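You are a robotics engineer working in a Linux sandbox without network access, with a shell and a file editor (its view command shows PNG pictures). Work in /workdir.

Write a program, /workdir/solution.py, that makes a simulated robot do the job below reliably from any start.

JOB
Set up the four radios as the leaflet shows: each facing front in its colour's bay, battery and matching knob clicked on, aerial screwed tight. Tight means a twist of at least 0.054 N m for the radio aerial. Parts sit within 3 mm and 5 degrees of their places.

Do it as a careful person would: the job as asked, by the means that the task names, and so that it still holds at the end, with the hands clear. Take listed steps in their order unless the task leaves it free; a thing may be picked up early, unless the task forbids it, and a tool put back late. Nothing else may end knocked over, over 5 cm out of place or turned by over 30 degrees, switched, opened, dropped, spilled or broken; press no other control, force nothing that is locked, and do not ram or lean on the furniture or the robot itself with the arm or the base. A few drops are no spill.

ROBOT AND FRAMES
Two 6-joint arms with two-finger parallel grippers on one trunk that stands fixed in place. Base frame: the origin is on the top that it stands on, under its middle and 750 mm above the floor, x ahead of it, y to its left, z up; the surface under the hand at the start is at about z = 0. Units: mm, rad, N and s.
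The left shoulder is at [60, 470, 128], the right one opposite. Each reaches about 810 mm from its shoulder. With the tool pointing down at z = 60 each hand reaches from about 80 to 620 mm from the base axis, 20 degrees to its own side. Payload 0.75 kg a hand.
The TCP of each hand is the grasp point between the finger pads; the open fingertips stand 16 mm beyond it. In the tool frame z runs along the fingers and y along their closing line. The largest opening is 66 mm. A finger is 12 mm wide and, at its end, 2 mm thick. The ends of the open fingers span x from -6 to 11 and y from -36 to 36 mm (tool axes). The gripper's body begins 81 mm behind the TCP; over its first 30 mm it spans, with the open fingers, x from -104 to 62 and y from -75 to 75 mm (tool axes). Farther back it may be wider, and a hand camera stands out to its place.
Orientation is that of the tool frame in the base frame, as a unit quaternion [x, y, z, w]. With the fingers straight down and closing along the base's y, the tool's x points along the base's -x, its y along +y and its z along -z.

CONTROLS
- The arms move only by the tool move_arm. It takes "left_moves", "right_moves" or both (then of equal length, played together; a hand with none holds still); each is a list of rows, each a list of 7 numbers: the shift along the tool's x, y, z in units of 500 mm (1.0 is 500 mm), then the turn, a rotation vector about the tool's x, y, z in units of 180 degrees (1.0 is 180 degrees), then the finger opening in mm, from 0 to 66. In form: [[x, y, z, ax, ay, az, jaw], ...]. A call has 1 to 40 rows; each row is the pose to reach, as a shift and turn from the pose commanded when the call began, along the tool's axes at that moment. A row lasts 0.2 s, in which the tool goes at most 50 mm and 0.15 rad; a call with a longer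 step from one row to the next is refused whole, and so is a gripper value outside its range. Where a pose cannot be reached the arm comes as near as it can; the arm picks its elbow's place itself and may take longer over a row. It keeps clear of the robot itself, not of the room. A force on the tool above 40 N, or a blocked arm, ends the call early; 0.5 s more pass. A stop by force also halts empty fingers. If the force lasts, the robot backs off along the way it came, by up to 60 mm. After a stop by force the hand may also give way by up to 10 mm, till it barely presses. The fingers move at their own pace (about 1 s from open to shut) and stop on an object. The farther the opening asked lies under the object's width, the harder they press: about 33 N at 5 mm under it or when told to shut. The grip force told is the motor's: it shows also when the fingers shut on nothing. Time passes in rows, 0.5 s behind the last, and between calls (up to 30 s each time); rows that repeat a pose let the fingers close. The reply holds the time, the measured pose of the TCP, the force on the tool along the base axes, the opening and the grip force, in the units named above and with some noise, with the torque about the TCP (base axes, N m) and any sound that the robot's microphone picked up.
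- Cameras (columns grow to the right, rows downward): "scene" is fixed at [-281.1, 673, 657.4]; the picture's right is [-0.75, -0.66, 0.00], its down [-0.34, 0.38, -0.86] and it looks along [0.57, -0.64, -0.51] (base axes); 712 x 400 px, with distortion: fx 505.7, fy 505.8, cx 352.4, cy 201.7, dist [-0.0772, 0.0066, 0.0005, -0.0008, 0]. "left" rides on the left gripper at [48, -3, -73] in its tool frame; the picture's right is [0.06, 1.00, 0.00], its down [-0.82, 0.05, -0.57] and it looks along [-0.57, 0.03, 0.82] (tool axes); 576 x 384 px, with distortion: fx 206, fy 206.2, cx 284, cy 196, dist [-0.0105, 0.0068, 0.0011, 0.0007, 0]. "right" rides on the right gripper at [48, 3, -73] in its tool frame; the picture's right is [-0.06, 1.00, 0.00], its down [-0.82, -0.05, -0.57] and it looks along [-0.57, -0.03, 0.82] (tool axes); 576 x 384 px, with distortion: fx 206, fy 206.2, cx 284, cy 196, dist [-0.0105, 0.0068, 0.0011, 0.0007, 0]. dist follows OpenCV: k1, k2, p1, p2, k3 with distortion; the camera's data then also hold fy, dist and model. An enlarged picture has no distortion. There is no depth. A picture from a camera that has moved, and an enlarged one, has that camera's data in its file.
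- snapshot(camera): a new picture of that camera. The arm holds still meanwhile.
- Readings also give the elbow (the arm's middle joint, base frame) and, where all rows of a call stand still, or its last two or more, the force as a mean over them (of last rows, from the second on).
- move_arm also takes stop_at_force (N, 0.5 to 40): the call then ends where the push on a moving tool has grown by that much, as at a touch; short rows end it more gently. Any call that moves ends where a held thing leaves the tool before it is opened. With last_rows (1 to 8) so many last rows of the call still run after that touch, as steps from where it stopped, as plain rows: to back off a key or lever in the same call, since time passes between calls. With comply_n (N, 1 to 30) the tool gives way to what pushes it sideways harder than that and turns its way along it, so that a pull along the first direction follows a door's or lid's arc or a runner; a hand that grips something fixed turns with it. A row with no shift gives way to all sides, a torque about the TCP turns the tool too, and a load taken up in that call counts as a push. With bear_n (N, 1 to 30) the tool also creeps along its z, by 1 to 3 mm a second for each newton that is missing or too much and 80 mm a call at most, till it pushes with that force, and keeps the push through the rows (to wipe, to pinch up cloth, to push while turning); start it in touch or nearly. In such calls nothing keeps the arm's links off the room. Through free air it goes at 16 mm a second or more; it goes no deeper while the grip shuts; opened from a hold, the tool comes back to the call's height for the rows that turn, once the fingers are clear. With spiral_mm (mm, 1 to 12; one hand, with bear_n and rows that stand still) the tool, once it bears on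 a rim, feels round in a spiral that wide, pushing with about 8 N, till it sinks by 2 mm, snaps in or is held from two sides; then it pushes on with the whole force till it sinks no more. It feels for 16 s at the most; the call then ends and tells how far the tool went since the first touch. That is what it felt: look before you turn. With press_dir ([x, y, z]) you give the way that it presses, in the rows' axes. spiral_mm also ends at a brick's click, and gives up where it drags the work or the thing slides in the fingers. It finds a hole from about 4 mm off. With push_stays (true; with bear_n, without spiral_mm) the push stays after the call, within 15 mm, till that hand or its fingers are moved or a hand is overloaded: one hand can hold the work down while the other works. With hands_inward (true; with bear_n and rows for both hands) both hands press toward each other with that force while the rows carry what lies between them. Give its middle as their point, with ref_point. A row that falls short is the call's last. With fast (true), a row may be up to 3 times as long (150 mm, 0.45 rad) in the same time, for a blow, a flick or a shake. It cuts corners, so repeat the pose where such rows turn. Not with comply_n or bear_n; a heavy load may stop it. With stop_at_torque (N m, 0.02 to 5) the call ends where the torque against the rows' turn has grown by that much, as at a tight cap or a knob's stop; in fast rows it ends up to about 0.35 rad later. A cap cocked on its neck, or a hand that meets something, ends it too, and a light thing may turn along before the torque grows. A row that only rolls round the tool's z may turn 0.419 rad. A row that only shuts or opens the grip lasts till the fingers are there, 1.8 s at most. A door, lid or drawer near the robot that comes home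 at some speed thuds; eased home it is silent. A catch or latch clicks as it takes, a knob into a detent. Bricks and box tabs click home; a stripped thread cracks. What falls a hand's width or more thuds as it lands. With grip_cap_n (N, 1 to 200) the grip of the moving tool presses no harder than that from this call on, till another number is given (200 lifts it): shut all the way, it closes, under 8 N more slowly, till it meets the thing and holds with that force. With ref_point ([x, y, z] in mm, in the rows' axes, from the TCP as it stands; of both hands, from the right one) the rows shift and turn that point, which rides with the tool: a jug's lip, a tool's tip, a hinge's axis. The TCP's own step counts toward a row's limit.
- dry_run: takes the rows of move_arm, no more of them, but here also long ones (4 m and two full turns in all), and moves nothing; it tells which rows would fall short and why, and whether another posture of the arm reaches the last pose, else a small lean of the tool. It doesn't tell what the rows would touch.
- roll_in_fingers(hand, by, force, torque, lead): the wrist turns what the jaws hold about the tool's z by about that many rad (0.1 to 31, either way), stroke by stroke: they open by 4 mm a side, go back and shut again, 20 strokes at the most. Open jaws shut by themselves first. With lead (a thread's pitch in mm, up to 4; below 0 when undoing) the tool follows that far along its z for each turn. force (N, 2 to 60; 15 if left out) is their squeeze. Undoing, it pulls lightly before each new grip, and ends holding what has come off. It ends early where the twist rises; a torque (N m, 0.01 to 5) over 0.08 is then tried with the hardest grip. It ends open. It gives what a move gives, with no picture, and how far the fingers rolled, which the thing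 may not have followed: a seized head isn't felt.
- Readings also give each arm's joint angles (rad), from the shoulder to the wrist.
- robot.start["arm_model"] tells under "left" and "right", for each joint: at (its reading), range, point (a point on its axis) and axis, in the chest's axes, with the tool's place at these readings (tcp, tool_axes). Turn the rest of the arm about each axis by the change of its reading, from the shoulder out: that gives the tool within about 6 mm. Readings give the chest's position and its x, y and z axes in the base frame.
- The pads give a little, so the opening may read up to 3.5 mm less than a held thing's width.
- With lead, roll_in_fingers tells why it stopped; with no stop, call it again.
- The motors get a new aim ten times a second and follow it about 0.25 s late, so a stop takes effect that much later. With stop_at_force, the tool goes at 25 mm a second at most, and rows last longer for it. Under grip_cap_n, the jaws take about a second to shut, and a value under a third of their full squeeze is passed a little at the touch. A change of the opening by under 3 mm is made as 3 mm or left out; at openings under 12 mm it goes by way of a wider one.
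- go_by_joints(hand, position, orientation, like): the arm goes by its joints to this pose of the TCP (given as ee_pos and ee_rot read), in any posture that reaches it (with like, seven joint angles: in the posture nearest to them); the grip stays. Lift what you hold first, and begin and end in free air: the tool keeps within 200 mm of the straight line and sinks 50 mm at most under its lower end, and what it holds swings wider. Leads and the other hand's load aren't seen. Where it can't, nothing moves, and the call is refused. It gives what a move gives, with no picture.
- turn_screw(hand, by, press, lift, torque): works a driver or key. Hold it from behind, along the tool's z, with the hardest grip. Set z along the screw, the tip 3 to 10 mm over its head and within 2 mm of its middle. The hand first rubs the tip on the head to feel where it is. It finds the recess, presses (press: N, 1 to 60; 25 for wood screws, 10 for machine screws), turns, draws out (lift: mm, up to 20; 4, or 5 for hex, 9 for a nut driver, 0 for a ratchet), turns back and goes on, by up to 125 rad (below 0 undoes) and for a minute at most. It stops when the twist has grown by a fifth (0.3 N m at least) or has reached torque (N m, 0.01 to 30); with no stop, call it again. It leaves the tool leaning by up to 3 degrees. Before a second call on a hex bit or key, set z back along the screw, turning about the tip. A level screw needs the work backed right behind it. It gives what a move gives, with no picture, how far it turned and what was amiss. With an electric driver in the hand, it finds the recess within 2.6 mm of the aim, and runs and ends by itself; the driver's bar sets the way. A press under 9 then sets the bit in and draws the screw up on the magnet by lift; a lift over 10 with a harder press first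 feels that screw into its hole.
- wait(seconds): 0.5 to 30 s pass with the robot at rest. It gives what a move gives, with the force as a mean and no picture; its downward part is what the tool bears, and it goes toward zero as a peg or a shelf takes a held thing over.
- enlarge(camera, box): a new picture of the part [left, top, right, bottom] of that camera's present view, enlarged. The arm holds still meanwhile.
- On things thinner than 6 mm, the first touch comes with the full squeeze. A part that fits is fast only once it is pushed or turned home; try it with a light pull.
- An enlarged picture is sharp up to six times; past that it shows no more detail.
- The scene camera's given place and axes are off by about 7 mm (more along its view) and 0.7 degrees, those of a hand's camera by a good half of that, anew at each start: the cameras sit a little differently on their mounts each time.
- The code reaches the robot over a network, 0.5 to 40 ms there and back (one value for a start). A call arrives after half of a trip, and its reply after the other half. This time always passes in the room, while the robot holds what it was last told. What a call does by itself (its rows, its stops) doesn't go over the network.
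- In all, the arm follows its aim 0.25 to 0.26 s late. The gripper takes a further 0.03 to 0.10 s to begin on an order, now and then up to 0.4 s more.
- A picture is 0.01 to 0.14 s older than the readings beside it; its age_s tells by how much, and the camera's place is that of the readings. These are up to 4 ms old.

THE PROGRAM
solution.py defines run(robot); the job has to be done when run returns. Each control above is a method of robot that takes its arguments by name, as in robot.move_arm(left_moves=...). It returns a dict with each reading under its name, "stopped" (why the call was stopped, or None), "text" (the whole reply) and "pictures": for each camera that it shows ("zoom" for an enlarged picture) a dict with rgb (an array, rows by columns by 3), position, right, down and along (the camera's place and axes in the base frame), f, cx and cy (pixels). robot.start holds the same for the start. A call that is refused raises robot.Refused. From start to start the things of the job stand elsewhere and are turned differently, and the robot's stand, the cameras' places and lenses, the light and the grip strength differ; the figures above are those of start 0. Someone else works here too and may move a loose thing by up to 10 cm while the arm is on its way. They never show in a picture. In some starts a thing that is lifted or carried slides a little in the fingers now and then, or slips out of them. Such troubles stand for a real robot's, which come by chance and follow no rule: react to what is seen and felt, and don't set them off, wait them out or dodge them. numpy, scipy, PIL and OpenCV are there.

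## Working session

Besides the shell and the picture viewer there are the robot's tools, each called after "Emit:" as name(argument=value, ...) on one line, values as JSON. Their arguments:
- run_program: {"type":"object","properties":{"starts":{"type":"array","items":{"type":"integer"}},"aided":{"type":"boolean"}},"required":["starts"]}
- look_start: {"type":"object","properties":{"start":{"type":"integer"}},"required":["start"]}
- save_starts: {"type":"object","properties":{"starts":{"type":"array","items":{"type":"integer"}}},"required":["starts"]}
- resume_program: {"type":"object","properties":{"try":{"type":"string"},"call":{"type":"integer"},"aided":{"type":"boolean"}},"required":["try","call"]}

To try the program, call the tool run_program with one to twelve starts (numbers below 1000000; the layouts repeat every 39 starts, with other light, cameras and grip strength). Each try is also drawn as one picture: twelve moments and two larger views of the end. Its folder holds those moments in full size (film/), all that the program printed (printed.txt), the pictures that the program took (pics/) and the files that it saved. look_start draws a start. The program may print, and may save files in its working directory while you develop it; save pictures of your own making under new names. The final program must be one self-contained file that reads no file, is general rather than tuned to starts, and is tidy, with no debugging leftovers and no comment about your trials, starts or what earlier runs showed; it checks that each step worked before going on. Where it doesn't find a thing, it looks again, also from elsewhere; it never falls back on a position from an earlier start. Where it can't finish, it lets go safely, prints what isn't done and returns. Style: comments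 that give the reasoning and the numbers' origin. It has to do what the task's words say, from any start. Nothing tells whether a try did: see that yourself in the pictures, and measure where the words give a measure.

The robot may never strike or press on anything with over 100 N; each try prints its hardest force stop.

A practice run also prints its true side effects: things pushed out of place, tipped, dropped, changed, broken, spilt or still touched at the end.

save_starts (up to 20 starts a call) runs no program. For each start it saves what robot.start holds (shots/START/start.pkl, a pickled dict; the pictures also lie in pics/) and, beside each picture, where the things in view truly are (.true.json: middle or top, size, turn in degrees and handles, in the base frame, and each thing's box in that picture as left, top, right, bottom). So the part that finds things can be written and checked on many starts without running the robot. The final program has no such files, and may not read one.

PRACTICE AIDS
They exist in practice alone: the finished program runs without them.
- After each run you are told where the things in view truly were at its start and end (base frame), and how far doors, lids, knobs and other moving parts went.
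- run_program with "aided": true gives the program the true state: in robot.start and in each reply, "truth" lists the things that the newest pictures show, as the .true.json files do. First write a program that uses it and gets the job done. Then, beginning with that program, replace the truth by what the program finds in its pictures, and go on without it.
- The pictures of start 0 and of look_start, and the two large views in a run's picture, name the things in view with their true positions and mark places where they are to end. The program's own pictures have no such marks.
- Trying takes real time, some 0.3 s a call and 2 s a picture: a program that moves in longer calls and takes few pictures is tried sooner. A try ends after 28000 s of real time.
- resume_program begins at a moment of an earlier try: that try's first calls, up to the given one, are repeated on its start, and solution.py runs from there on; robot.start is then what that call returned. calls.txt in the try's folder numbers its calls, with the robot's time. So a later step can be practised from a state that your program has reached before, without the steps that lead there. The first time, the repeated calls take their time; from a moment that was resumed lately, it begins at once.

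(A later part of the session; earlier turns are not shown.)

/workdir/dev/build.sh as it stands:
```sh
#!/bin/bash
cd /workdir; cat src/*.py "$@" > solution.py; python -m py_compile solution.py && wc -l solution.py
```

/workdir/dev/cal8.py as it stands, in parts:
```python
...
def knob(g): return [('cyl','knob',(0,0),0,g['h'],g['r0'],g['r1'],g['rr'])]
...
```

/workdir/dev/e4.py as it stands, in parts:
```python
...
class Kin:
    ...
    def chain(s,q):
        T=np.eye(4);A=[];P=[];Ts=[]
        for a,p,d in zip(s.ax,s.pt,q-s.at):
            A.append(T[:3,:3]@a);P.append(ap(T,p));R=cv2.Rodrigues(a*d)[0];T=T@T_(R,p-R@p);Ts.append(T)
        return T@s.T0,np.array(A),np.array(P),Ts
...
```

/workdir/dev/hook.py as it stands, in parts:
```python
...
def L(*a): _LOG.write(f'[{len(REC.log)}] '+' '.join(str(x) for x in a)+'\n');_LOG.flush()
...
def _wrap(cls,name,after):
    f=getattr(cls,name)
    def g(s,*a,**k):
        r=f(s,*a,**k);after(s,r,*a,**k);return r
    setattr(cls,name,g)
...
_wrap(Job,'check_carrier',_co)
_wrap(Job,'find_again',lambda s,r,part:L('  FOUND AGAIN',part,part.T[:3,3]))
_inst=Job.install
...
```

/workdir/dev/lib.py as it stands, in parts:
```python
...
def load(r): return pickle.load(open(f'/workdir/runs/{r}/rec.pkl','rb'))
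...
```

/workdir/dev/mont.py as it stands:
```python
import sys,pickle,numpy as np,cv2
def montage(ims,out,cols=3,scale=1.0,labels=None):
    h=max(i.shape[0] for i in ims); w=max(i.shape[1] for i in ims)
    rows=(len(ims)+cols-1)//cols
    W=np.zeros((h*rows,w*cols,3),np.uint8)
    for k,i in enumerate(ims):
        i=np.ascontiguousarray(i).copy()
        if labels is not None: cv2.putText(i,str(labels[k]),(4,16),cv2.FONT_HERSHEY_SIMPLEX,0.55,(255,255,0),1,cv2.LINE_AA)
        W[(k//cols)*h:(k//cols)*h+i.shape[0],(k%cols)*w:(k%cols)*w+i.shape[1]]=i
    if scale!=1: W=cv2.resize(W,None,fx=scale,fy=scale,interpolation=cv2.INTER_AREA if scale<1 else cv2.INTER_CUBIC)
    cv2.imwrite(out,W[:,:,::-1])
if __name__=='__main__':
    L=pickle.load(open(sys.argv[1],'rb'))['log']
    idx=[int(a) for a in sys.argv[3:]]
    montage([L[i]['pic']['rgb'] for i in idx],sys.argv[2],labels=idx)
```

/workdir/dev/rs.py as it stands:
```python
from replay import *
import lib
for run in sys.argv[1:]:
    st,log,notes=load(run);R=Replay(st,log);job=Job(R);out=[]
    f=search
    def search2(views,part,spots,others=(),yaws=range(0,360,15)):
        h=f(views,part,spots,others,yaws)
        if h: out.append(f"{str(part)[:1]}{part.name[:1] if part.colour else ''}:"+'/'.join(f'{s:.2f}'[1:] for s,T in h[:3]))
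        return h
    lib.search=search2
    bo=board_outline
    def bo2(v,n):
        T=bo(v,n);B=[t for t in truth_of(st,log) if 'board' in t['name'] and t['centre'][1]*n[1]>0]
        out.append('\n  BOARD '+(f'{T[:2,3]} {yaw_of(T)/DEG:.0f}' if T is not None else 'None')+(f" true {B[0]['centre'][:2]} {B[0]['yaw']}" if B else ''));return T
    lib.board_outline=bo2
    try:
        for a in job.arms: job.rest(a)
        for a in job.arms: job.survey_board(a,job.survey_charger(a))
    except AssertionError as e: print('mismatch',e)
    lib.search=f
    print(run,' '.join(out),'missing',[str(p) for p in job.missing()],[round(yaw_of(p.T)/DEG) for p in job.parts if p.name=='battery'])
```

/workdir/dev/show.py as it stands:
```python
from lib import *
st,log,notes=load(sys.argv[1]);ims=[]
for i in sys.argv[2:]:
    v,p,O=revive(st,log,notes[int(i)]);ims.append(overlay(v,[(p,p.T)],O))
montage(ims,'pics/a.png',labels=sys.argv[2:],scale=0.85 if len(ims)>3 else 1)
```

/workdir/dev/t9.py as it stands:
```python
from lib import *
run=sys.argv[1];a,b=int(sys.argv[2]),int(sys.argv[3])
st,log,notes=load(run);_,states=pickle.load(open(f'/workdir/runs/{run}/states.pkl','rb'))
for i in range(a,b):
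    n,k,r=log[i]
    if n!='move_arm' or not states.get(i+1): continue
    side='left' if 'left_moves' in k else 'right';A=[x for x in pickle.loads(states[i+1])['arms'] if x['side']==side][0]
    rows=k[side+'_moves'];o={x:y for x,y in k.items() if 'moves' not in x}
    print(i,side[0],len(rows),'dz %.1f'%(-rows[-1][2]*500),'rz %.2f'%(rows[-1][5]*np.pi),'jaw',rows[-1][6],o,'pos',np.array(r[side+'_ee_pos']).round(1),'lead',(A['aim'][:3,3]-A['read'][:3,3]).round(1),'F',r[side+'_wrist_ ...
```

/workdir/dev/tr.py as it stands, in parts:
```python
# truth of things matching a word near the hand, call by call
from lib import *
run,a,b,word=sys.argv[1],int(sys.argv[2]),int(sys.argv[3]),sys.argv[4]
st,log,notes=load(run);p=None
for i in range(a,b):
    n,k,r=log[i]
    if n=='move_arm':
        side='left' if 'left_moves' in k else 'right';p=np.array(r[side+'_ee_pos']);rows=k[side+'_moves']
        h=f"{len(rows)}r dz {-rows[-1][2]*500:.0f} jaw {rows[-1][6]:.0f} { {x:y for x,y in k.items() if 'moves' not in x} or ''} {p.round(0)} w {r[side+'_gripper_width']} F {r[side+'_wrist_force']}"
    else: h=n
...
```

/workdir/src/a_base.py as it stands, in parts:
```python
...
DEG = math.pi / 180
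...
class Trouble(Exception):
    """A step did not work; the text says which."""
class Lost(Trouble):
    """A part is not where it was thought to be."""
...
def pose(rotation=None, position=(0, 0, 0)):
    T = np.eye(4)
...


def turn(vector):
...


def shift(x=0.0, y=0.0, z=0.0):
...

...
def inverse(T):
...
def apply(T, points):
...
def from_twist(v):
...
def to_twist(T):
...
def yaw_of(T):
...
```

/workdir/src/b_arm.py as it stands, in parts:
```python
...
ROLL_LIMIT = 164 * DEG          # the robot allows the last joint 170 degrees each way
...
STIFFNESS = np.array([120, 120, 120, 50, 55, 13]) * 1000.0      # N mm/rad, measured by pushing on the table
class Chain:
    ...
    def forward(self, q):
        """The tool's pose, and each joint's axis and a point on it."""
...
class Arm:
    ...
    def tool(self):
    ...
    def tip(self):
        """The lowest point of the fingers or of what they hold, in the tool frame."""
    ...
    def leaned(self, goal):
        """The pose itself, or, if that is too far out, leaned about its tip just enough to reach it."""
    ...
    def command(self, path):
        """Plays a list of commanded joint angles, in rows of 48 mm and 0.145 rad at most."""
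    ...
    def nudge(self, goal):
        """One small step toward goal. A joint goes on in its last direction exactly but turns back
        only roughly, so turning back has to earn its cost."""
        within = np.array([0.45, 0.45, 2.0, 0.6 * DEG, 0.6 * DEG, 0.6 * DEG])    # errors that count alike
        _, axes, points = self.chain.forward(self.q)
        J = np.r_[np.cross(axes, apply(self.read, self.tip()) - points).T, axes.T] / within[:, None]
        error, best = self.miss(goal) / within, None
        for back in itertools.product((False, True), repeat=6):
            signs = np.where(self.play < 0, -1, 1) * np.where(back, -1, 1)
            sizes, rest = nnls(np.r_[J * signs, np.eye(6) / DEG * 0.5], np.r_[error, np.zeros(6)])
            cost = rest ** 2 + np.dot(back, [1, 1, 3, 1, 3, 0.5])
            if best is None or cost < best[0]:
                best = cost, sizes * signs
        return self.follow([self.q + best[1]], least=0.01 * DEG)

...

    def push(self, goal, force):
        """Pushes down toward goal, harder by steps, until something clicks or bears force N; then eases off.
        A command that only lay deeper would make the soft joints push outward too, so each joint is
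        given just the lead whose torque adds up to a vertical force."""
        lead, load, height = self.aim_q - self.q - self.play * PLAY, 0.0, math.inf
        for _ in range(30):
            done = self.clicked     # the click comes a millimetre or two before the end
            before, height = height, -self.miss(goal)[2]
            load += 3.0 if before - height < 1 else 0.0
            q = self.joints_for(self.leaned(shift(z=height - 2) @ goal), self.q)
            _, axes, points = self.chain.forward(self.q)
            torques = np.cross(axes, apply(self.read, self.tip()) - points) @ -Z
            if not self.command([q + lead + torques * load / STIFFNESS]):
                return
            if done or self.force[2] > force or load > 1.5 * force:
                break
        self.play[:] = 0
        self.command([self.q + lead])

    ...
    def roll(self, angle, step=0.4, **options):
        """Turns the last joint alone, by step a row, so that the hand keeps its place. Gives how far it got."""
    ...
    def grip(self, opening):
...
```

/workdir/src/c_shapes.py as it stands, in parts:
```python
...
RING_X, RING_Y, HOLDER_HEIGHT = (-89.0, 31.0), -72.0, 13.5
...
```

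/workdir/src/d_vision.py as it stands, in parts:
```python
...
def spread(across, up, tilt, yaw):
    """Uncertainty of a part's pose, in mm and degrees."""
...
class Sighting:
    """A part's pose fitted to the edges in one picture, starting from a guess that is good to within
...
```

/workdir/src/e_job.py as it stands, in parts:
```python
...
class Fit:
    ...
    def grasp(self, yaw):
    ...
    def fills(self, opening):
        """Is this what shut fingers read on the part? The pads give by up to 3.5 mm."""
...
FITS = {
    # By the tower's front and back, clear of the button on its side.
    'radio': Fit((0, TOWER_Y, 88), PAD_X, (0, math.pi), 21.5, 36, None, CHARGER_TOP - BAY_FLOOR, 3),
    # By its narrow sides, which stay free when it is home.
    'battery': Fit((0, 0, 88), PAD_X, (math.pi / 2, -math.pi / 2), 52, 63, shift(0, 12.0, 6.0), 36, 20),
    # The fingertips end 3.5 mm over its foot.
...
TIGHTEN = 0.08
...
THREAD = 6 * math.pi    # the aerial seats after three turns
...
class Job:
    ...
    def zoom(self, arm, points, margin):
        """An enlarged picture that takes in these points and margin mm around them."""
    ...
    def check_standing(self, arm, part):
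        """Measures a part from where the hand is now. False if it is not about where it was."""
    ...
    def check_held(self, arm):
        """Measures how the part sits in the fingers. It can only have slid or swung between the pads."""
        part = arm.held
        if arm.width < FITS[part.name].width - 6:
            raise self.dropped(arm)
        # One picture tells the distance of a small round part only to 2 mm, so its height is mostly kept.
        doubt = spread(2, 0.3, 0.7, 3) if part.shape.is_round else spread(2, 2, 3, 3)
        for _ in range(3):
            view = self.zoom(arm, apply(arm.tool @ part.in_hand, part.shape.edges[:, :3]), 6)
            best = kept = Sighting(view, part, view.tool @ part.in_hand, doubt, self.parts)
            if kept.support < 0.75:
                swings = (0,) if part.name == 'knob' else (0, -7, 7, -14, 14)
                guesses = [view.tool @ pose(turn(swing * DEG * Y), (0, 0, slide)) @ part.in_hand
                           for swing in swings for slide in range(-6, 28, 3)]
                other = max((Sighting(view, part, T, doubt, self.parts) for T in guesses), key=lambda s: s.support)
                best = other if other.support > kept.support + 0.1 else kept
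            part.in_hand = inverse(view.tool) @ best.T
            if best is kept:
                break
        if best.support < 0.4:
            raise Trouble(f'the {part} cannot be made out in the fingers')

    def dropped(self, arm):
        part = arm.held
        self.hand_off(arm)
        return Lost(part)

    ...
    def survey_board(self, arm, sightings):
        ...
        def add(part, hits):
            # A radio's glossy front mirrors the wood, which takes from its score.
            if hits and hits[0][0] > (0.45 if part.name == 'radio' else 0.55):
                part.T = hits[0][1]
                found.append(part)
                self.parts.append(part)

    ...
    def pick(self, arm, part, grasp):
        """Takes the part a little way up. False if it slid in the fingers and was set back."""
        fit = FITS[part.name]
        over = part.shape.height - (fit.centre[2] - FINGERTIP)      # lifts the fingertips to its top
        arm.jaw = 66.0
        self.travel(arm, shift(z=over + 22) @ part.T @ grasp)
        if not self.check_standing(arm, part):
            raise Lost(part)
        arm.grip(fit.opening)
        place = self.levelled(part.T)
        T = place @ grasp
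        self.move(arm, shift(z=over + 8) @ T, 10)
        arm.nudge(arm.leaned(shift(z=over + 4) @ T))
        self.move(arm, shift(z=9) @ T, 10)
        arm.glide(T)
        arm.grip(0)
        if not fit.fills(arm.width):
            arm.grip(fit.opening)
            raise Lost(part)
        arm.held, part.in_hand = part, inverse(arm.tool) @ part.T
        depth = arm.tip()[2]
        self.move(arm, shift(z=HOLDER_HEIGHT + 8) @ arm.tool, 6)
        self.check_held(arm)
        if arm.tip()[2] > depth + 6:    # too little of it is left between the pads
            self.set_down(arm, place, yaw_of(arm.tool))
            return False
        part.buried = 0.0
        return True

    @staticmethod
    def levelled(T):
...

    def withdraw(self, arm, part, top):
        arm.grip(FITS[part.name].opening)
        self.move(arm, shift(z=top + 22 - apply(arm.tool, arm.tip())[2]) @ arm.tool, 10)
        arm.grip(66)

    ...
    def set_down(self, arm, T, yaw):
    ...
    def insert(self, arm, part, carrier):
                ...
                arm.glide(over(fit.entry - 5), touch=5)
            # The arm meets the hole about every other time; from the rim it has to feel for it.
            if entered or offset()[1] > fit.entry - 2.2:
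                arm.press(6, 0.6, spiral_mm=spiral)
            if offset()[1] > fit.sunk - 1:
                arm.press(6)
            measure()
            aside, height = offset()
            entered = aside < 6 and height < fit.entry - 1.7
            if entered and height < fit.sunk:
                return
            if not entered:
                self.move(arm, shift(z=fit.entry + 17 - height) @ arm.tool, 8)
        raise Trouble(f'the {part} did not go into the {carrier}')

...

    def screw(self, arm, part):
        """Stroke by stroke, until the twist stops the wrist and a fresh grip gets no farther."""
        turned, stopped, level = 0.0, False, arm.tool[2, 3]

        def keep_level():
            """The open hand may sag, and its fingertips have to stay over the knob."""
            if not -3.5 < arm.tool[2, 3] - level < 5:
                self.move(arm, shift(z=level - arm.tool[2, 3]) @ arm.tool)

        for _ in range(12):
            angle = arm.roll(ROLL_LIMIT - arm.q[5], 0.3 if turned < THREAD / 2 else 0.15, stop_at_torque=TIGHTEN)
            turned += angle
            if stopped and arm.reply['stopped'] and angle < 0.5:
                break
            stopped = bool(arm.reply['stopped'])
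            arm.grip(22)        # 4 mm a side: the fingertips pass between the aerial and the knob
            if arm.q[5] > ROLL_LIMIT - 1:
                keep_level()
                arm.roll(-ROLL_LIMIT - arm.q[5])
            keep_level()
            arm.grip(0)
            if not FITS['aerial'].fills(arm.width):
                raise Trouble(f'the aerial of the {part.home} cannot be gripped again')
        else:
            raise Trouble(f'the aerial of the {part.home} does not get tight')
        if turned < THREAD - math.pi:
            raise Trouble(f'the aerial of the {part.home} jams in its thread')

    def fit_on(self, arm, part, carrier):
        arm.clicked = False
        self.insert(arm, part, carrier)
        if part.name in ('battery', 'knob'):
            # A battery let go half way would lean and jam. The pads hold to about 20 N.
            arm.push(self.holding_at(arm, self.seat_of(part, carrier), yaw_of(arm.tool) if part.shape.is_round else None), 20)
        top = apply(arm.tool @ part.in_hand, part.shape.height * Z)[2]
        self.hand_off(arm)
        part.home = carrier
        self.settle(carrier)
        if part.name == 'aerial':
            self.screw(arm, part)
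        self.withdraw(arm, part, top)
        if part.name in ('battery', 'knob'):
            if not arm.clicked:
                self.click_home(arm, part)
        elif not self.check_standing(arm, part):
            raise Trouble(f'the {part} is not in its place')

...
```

```bash
cd /workdir; python dev/show.py 026_start9 65 67 69 70 71 85; cd dev; python tr.py 026_start9 310 323 battery 30 | cut -c1-150
```

```text
310 1r dz -2 jaw 0  [ 284. -185.  151.] w 51.2 F [0.1, 0.3, 0.6] [('b', 281, -184, 109, -90, 0)]
311 enlarge [('b', 281, -184, 109, -90, 0)]
312 enlarge [('b', 281, -184, 109, -90, 0)]
313 1r dz -3 jaw 0  [ 284. -185.  148.] w 51.2 F [0.3, -0.2, 1.2] [('b', 281, -183, 106, -90, 0)]
314 1r dz -3 jaw 0  [ 284. -186.  145.] w 51.2 F [0.2, 0.3, 1.4] [('b', 281, -184, 104, -90, 0)]
315 1r dz -3 jaw 0  [ 283. -186.  143.] w 51.2 F [1.0, 0.6, 1.0] [('b', 281, -184, 101, -90, 0)]
316 1r dz -3 jaw 0  [ 283. -185.  139.] w 51.2 F [0.2, -0.9, 0.8] [('b', 280, -183, 97, -90, 1)]
317 1r dz -2 jaw 0  [ 283. -185.  138.] w 51.2 F [-0.6, 0.1, 1.5] [('b', 281, -183, 96, -90, 1)]
318 12r dz -0 jaw 0 {'bear_n': 6} [ 283. -185.  125.] w 51.2 F [0.3, -1.3, 3.2] [('b', 281, -183, 83, -90, 0)]
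319 enlarge [('b', 281, -183, 83, -90, 0)]
320 enlarge [('b', 281, -183, 83, -90, 0)]
321 enlarge [('b', 281, -183, 83, -90, 0)]
322 6r dz 41 jaw 0  [ 282. -185.  147.] w 51.2 F [0.6, 0.6, -3.4] [('b', 279, -184, 105, -90, 1)]
```

View /workdir/pics/a.png

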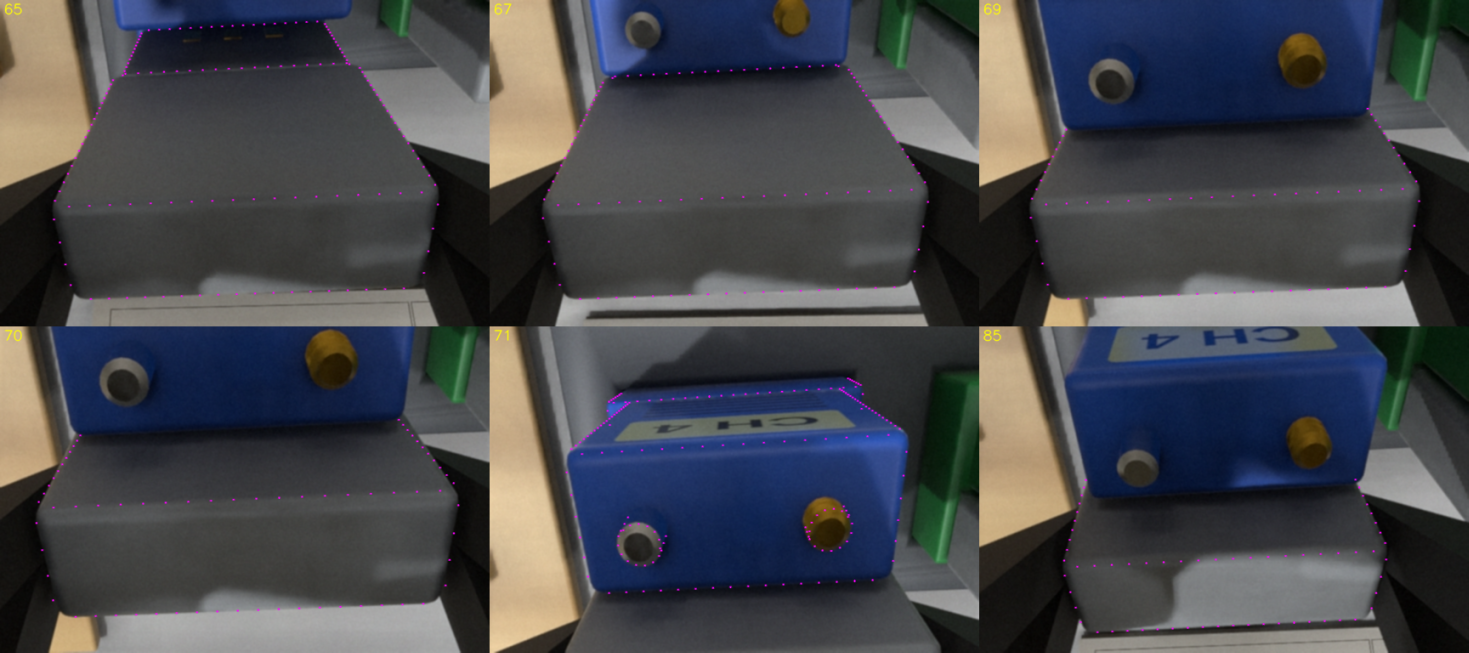

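```bash
cd /workdir/dev; cat > t10.py <<'E'
from lib import *
import re
for d in sorted(glob.glob(f'/workdir/runs/{sys.argv[1]}*')):
    run=d.split('/')[-1];st,log,notes=load(run);txt=open(d+'/log.txt').read();out=[]
    for m in re.finditer(r'\[(\d+)\]      push',txt):
        i=int(m[1]);side=list(log[i-1][1])[0].split('_')[0];z=lambda j:log[j][2][side+'_ee_pos'][2];F=lambda j:log[j][2][side+'_wrist_force'][2]
        if log[i][1][side+'_moves'][-1][6]>0: out.append(f"{i}: F{F(i-2):.0f}>{F(i-1):.0f} dz{z(i-1)-z(i-2):.0f},{z(i)-z(i-1):.0f},{z(i+1)-z(i):.0f}")
    print(run,' | '.join(out))
E
python t10.py 026; python t9.py 026_start7 286 306 | cut -c1-130
```

```text
026_start10 253: F24>-3 dz1,0,40 | 298: F27>1 dz0,-0,30 | 346: F22>10 dz0,-4,33 | 397: F22>8 dz0,-2,43 | 438: F18>7 dz0,-1,39 | 519: F4>-0 dz0,0,34 | 557: F11>2 dz0,0,35 | 595: F21>2 dz0,0,30
026_start11 285: F19>14 dz-0,0,32 | 332: F18>11 dz0,0,27 | 378: F20>4 dz0,-3,32 | 425: F20>11 dz0,-2,33 | 466: F23>7 dz0,0,31 | 550: F13>10 dz0,-2,24 | 615: F3>1 dz0,0,32 | 683: F2>4 dz0,0,31
026_start5 362: F20>11 dz0,-3,31 | 409: F20>14 dz0,-2,34 | 455: F21>8 dz0,-2,26 | 519: F29>-2 dz1,0,36 | 560: F17>2 dz0,-0,29 | 598: F15>6 dz0,-0,33 | 640: F22>-4 dz0,1,15 | 680: F21>0 dz0,-0,39
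026_start7 249: F23>13 dz-0,-3,34 | 294: F22>12 dz-0,-4,33 | 341: F21>12 dz0,0,24 | 387: F20>15 dz0,0,30 | 427: F21>3 dz-0,-0,29 | 495: F17>15 dz0,-2,28 | 566: F16>2 dz0,-0,34 | 605: F17>0 dz0,-0,37
026_start8 262: F21>10 dz0,0,26 | 308: F22>15 dz0,0,27 | 358: F21>5 dz0,0,35 | 405: F24>12 dz0,-0,30 | 444: F16>14 dz0,0,23 | 481: F8>14 dz0,-0,26 | 564: F9>2 dz0,0,28 | 604: F16>7 dz0,0,28
026_start9 282: F21>11 dz0,0,27 | 363: F27>8 dz0,0,40 | 410: F24>6 dz0,-0,38 | 453: F22>6 dz0,-3,49 | 489: F-2>-2 dz0,0,32 | 526: F19>18 dz0,0,24 | 568: F18>-2 dz0,0,35 | 617: F-4>-0 dz-0,-0,37
288 r 1 dz -2.0 rz 0.00 jaw 0.0 {} pos [246.3 -51.5 120.5] lead [-0.   0.3 -1.7] F [-0.5, -2.1, 7.9] 
289 r 1 dz -7.5 rz 0.00 jaw 0.0 {} pos [246.4 -51.6 119.3] lead [-0.8 -1.4 -8. ] F [0.6, -0.9, 12.0] 
290 r 1 dz -1.2 rz 0.00 jaw 0.0 {} pos [246.4 -51.5 118.8] lead [-0.8 -1.5 -8.7] F [-0.5, -1.1, 15.9] 
291 r 1 dz -7.7 rz 0.00 jaw 0.0 {} pos [246.4 -50.9 109.7] lead [-1.6 -4.  -7.2] F [2.7, 5.1, 9.1] 
292 r 1 dz -9.1 rz 0.00 jaw 0.0 {} pos [246.2 -51.1 106.3] lead [ -1.5  -4.  -12.9] F [0.2, 2.4, 22.0] 
293 r 1 dz 13.1 rz -0.00 jaw 0.0 {} pos [246.2 -51.1 106.2] lead [-0.  -0.   0.1] F [0.3, 0.4, 12.1] 
294 r 2 dz -0.0 rz 0.00 jaw 63.0 {} pos [245.2 -51.1 102.5] lead [ 1.  -0.   3.8] F [0.3, -0.8, 1.0] 
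295 r 7 dz 55.4 rz -0.00 jaw 63.0 {} pos [244.8 -52.3 135.5] lead [ 1.5  1.6 26.2] F [-0.5, -1.2, -1.7] 
296 r 2 dz -0.0 rz 0.00 jaw 66.0 {} pos [244.8 -51.9 137. ] lead [ 1.5  1.2 24.7] F [-0.9, -0.2, -2.9] 
297 r 2 dz 21.7 rz -0.00 jaw 66.0 {} pos [244.7 -52.1 157.6] lead [ 1.1  0.3 25.8] F [0.5, -0.3, -2.8] 
298 r 16 dz 118.6 rz 0.12 jaw 66.0 {} pos [ 262.3 -430.   292.8] lead [-0.7 -1.4 11.2] F [0.6, 0.3, -2.3] 
299 l 34 dz -148.6 rz 3.12 jaw 66.0 {} pos [294.8 369.7 151.4] lead [ 1.   1.2 -1.4] F [0.3, 0.1, 1.4] 
300 l 1 dz -15.2 rz -0.01 jaw 66.0 {} pos [293.9 370.2 136.9] lead [ 1.   1.6 -2.2] F [0.8, 0.7, 1.3] 
302 l 2 dz -0.0 rz 0.00 jaw 63.0 {} pos [293.3 370.3 135.5] lead [ 1.6  1.5 -0.8] F [0.5, 0.0, 1.9] 
303 l 2 dz -11.1 rz 0.02 jaw 63.0 {} pos [294.  370.2 124.6] lead [ 1.4  1.1 -1. ] F [0.9, 0.1, 2.1] 
304 l 1 dz -4.0 rz 0.00 jaw 63.0 {} pos [293.6 370.3 119.8] lead [ 1.4  0.7 -0.2] F [0.8, 0.4, 1.9] 
305 l 2 dz -14.4 rz -0.01 jaw 63.0 {} pos [292.9 369.7 106.3] lead [ 2.5  1.3 -1.1] F [0.8, -0.7, 0.4] 
```

```bash
cd /workdir; python - <<'E'
p='src/b_arm.py';s=open(p).read()
s=s.replace('''    def push(self, goal, force):
        """Pushes down toward goal, harder by steps, until something clicks or bears force N; then eases off.
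        A command that only lay deeper would make the soft joints push outward too, so each joint is
        given just the lead whose torque adds up to a vertical force."""
''','''    def leads(self, force):
        """By how much the joints' commands have to lead for the tip to push straight down with that force.
        A command that only lay deeper would make the soft joints push outward too."""
        _, axes, points = self.chain.forward(self.q)
        return np.cross(axes, apply(self.read, self.tip()) - points) @ -Z * force / STIFFNESS

    def ease(self):
        """Takes back a push that is left in the command, or the hand would drop when it lets go."""
        if self.force[2] > 4:
            self.command([self.aim_q - self.leads(self.force[2] - 2)])

    def push(self, goal, force):
        """Pushes down toward goal, harder by steps, until something clicks or bears force N."""
''')
s=s.replace('''            _, axes, points = self.chain.forward(self.q)
            torques = np.cross(axes, apply(self.read, self.tip()) - points) @ -Z
            if not self.command([q + lead + torques * load / STIFFNESS]):''','''            if not self.command([q + lead + self.leads(load)]):''')
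open(p,'w').write(s)

p='src/e_job.py';s=open(p).read()
a=s.index('        # One picture tells the distance of a small');b=s.index('    def dropped(')
s=s[:a]+'''        # One picture tells a knob's distance only to 2 mm, so its height is mostly kept.
        doubt = spread(2, 0.3, 0.7, 3) if part.name == 'knob' else spread(2, 2, 3, 3)
        swings = (0,) if part.name == 'knob' else (0, -7, 7, -14, 14)
        moves = [pose(turn(swing * DEG * Y), (0, 0, slide)) for swing in swings for slide in range(-6, 28, 3)]
        for _ in range(3):
            view = self.zoom(arm, apply(arm.tool @ part.in_hand, part.shape.edges[:, :3]), 6)
            best = kept = Sighting(view, part, view.tool @ part.in_hand, doubt, self.parts)

            def merit(sighting):
                """A pose far from the last has to fit much better: with half of the part hidden, many fit a little."""
                return sighting.support - (0.25 if np.linalg.norm(sighting.T[:3, 3] - kept.T[:3, 3]) > 4 else 0.05)

            if kept.support < (0.9 if part.name == 'aerial' else 0.75):
                other = max((Sighting(view, part, view.tool @ move @ part.in_hand, doubt, self.parts)
                             for move in moves + [shift(x=-2.5), shift(x=2.5)]), key=merit)
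                best = other if merit(other) > kept.support else kept
            part.in_hand = inverse(view.tool) @ best.T
            if best is kept:
                break
        if best.support < 0.4:
            raise Trouble(f'the {part} cannot be made out in the fingers')

'''+s[b:]
s=s.replace('''        arm.held, part.in_hand = part, inverse(arm.tool) @ part.T
        depth = arm.tip()[2]
        self.move(arm, shift(z=HOLDER_HEIGHT + 8) @ arm.tool, 6)
        self.check_held(arm)
        if arm.tip()[2] > depth + 6:    # too little of it is left between the pads
            self.set_down(arm, place, yaw_of(arm.tool))
            return False
        part.buried = 0.0
        return True
''','''        # The pads centre the part between them and square it up, but leave it free along their faces.
        off = to_twist(inverse(arm.tool) @ part.T @ grasp) * (1, 0, 1, 0, 1, 0)
        arm.held, part.in_hand = part, from_twist(off) @ inverse(grasp)
        depth, buried, part.buried = arm.tip()[2], part.buried, 0.0
        self.move(arm, shift(z=HOLDER_HEIGHT + 8) @ arm.tool, 6)
        self.check_held(arm)
        # It is set back if little of it is left between the pads; into a holder only if it has not left that.
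        if arm.tip()[2] > depth + (11 if buried else 6):
            self.set_down(arm, place, yaw_of(arm.tool))
            part.buried = buried
            return False
        return True
''')
s=s.replace('''    def withdraw(self, arm, part, top):
''','''    def withdraw(self, arm, part, top):
        arm.ease()
''')
s=s.replace('''            entered = aside < 6 and height''','''            entered = aside < min(12, 0.6 * fit.width) and height''')
a=s.index('    def screw(');b=s.index('    def fit_on(')
s=s[:a]+'''    def centre_on(self, arm, part):
        """Puts the open fingers squarely around a standing aerial: off the wrist's axis it would be swung
        about and roll out of the narrow pads, and lower down the fingertips would meet the knob."""
        if not self.check_standing(arm, part):
            raise Lost(part)
        goal = shift(z=1) @ self.levelled(part.T) @ FITS['aerial'].grasp(yaw_of(arm.tool) - yaw_of(part.T))
        for _ in range(4):
            miss = arm.miss(goal)
            if math.hypot(*miss[:2]) < 1.0 and abs(miss[2]) < 3.5:
                break
            arm.nudge(arm.leaned(goal))

    def screw(self, arm, part):
        """Stroke by stroke, until the twist stops the wrist and a fresh grip gets no farther."""
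        turned, stopped, level = 0.0, False, arm.tool[2, 3]
        for _ in range(14):
            if FITS['aerial'].fills(arm.width):
                angle = arm.roll(ROLL_LIMIT - arm.q[5], 0.3 if turned < THREAD / 2 else 0.15, stop_at_torque=TIGHTEN)
                turned += angle
                before, stopped = stopped, 'torque' in (arm.reply['stopped'] or '') and FITS['aerial'].fills(arm.width)
                if before and stopped and angle < 0.5:
                    break
            arm.ease()
            arm.grip(22)        # 4 mm a side: the fingertips pass between the aerial and the knob
            if arm.q[5] > ROLL_LIMIT - 1:
                if arm.tool[2, 3] < level - 3.5:
                    self.move(arm, shift(z=level - arm.tool[2, 3]) @ arm.tool)
                arm.roll(-ROLL_LIMIT - arm.q[5])
            self.centre_on(arm, part)
            arm.grip(0)
        else:
            raise Trouble(f'the aerial of the {part.home} does not get tight')
        if turned < THREAD - math.pi:
            raise Trouble(f'the aerial of the {part.home} jams in its thread')

'''+s[b:]
open(p,'w').write(s)
p='dev/hook.py';s=open(p).read()
s=s.replace("_wrap(Job,'find_again'","_wrap(Job,'centre_on',lambda s,r,arm,part:L('     centred',apply(inverse(arm.tool),apply(part.T,20*Z))))\n_wrap(Job,'find_again'")
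open(p,'w').write(s)
E
dev/build.sh dev/hook.py; cd dev; (python rs.py 025_start4 025_start7 025_start8 > /tmp/a.txt &  python rs.py 026_start11 026_start9 020_start3 > /tmp/b.txt; wait); cat /tmp/a.txt /tmp/b.txt
```

```text
1612 solution.py
025_start4 
  BOARD [ 298. -313.] 90 a:.31 b:.86 a:.46 b:.82 a:.75 b:.81 a:.66 b:.85 a:.75 b:.81 a:.66 b:.85 rr:.79/.79/.43 gr:.68/.68 gk:.97 bk:.89 
  BOARD [307. 307.] 92 a:.28 b:.81 a:.35 b:.87 a:.75 b:.87 a:.74 b:.82 a:.75 b:.87 a:.74 b:.82 yr:.82/.74/.62 br:.66/.65 rk:.00 yk:.89 missing [] [-91, -90, -87, -88]
025_start7 
  BOARD [ 307. -313.] 90 a:.32 b:.78 a:.46 b:.81 a:.84 b:.81 a:.75 b:.77 a:.84 b:.81 a:.75 b:.77 rr:.82/.70/.50 gr:.66/.65 gk:.94/.34/.23 bk:.90 
  BOARD [310. 313.] 90 a:.31 b:.74 a:.36 b:.86 a:.60 b:.86 a:.65 b:.75 a:.60 b:.86 a:.65 b:.75 yr:.79/.58/.48 br:.62/.62 rk:.00 yk:.92 missing [] [-92, -90, -89, -89]
025_start8 
  BOARD [ 304. -313.] 90 a:.29 b:.83 a:.47 b:.80 a:.76 b:.79 a:.67 b:.82 a:.76 b:.79 a:.67 b:.82 rr:.80/.68/.47 gr:.64/.63 rk:.13 gk:.89 bk:.87 
  BOARD [289. 313.] 90 a:.31 b:.75 a:.35 b:.82 a:.66 b:.82 a:.67 b:.75 a:.66 b:.82 a:.67 b:.75 yr:.68/.41/.38 br:.56/.56 rk:.99 yk:.86 missing [] [-90, -91, -90, -90]
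026_start11 
  BOARD [ 286. -355.] 88 true [281.0, -355.0] -91.0 a:.30 b:.79 a:.70 b:.86 a:.73 b:.87 a:.74 b:.80 a:.73 b:.87 a:.74 b:.80 rr:.77/.77/.38 gr:.81/.50/.47 rk:.23/.13 gk:.95 bk:.88 
  BOARD [301. 265.] 90 true [295.0, 262.0] -90.0 a:.33 b:.71 a:.33 b:.88 a:.66 b:.86 a:.72 b:.71 a:.66 b:.86 a:.72 b:.71 yr:.82/.43/.39 br:.64/.57/.39 rk:.98 yk:.88 missing [] [-91, -93, -89, -89]
026_start9 
  BOARD [ 301. -364.] 90 true [295.0, -362.0] -90.0 a:.33 b:.73 a:.45 b:.83 a:.66 b:.83 a:.62 b:.75 a:.66 b:.83 a:.62 b:.75 rr:.74/.74/.38 gr:.67/.37/.37 br:.24 rk:.20/.13/.13 gk:.83 bk:.84 
  BOARD [304. 262.] 90 a:.23 b:.66 a:.34 b:.88 a:.75 b:.89 a:.77 b:.68 a:.75 b:.89 a:.77 b:.68 yr:.83/.51/.45 br:.73/.73/.57 rk:.98 yk:.85 missing [] [-90, -91, -90, -91]
020_start3 
  BOARD [ 289. -310.] 86 a:.31 b:.82 a:.41 b:.75 a:.71 b:.76 a:.67 b:.80 a:.71 b:.76 a:.67 b:.80 rr:.79/.59/.56 gr:.81/.56/.48 rk:.29 gk:.94/.64 bk:.84 
  BOARD [295. 313.] 90 a:.47 b:.71 a:.37 b:.70 a:.85 b:.71 a:.72 b:.71 a:.85 b:.71 a:.72 b:.71 yr:.67/.42 br:.59/.59 rk:.95 yk:.82 missing [] [-93, -95, -88, -90]
```

```bash
cd /workdir; python - <<'E'
p='src/e_job.py';s=open(p).read()
s=s.replace('''            # A radio's glossy front mirrors the wood, which takes from its score.
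            if hits and hits[0][0] > (0.45 if part.name == 'radio' else 0.55):''','''            # A knob is so small that a corner of the radio of its colour scores nearly 0.5 too.
            if hits and hits[0][0] > (0.6 if part.name == 'knob' else 0.45):''')
open(p,'w').write(s)
E
dev/build.sh dev/hook.py
```

```text
1612 solution.py
```

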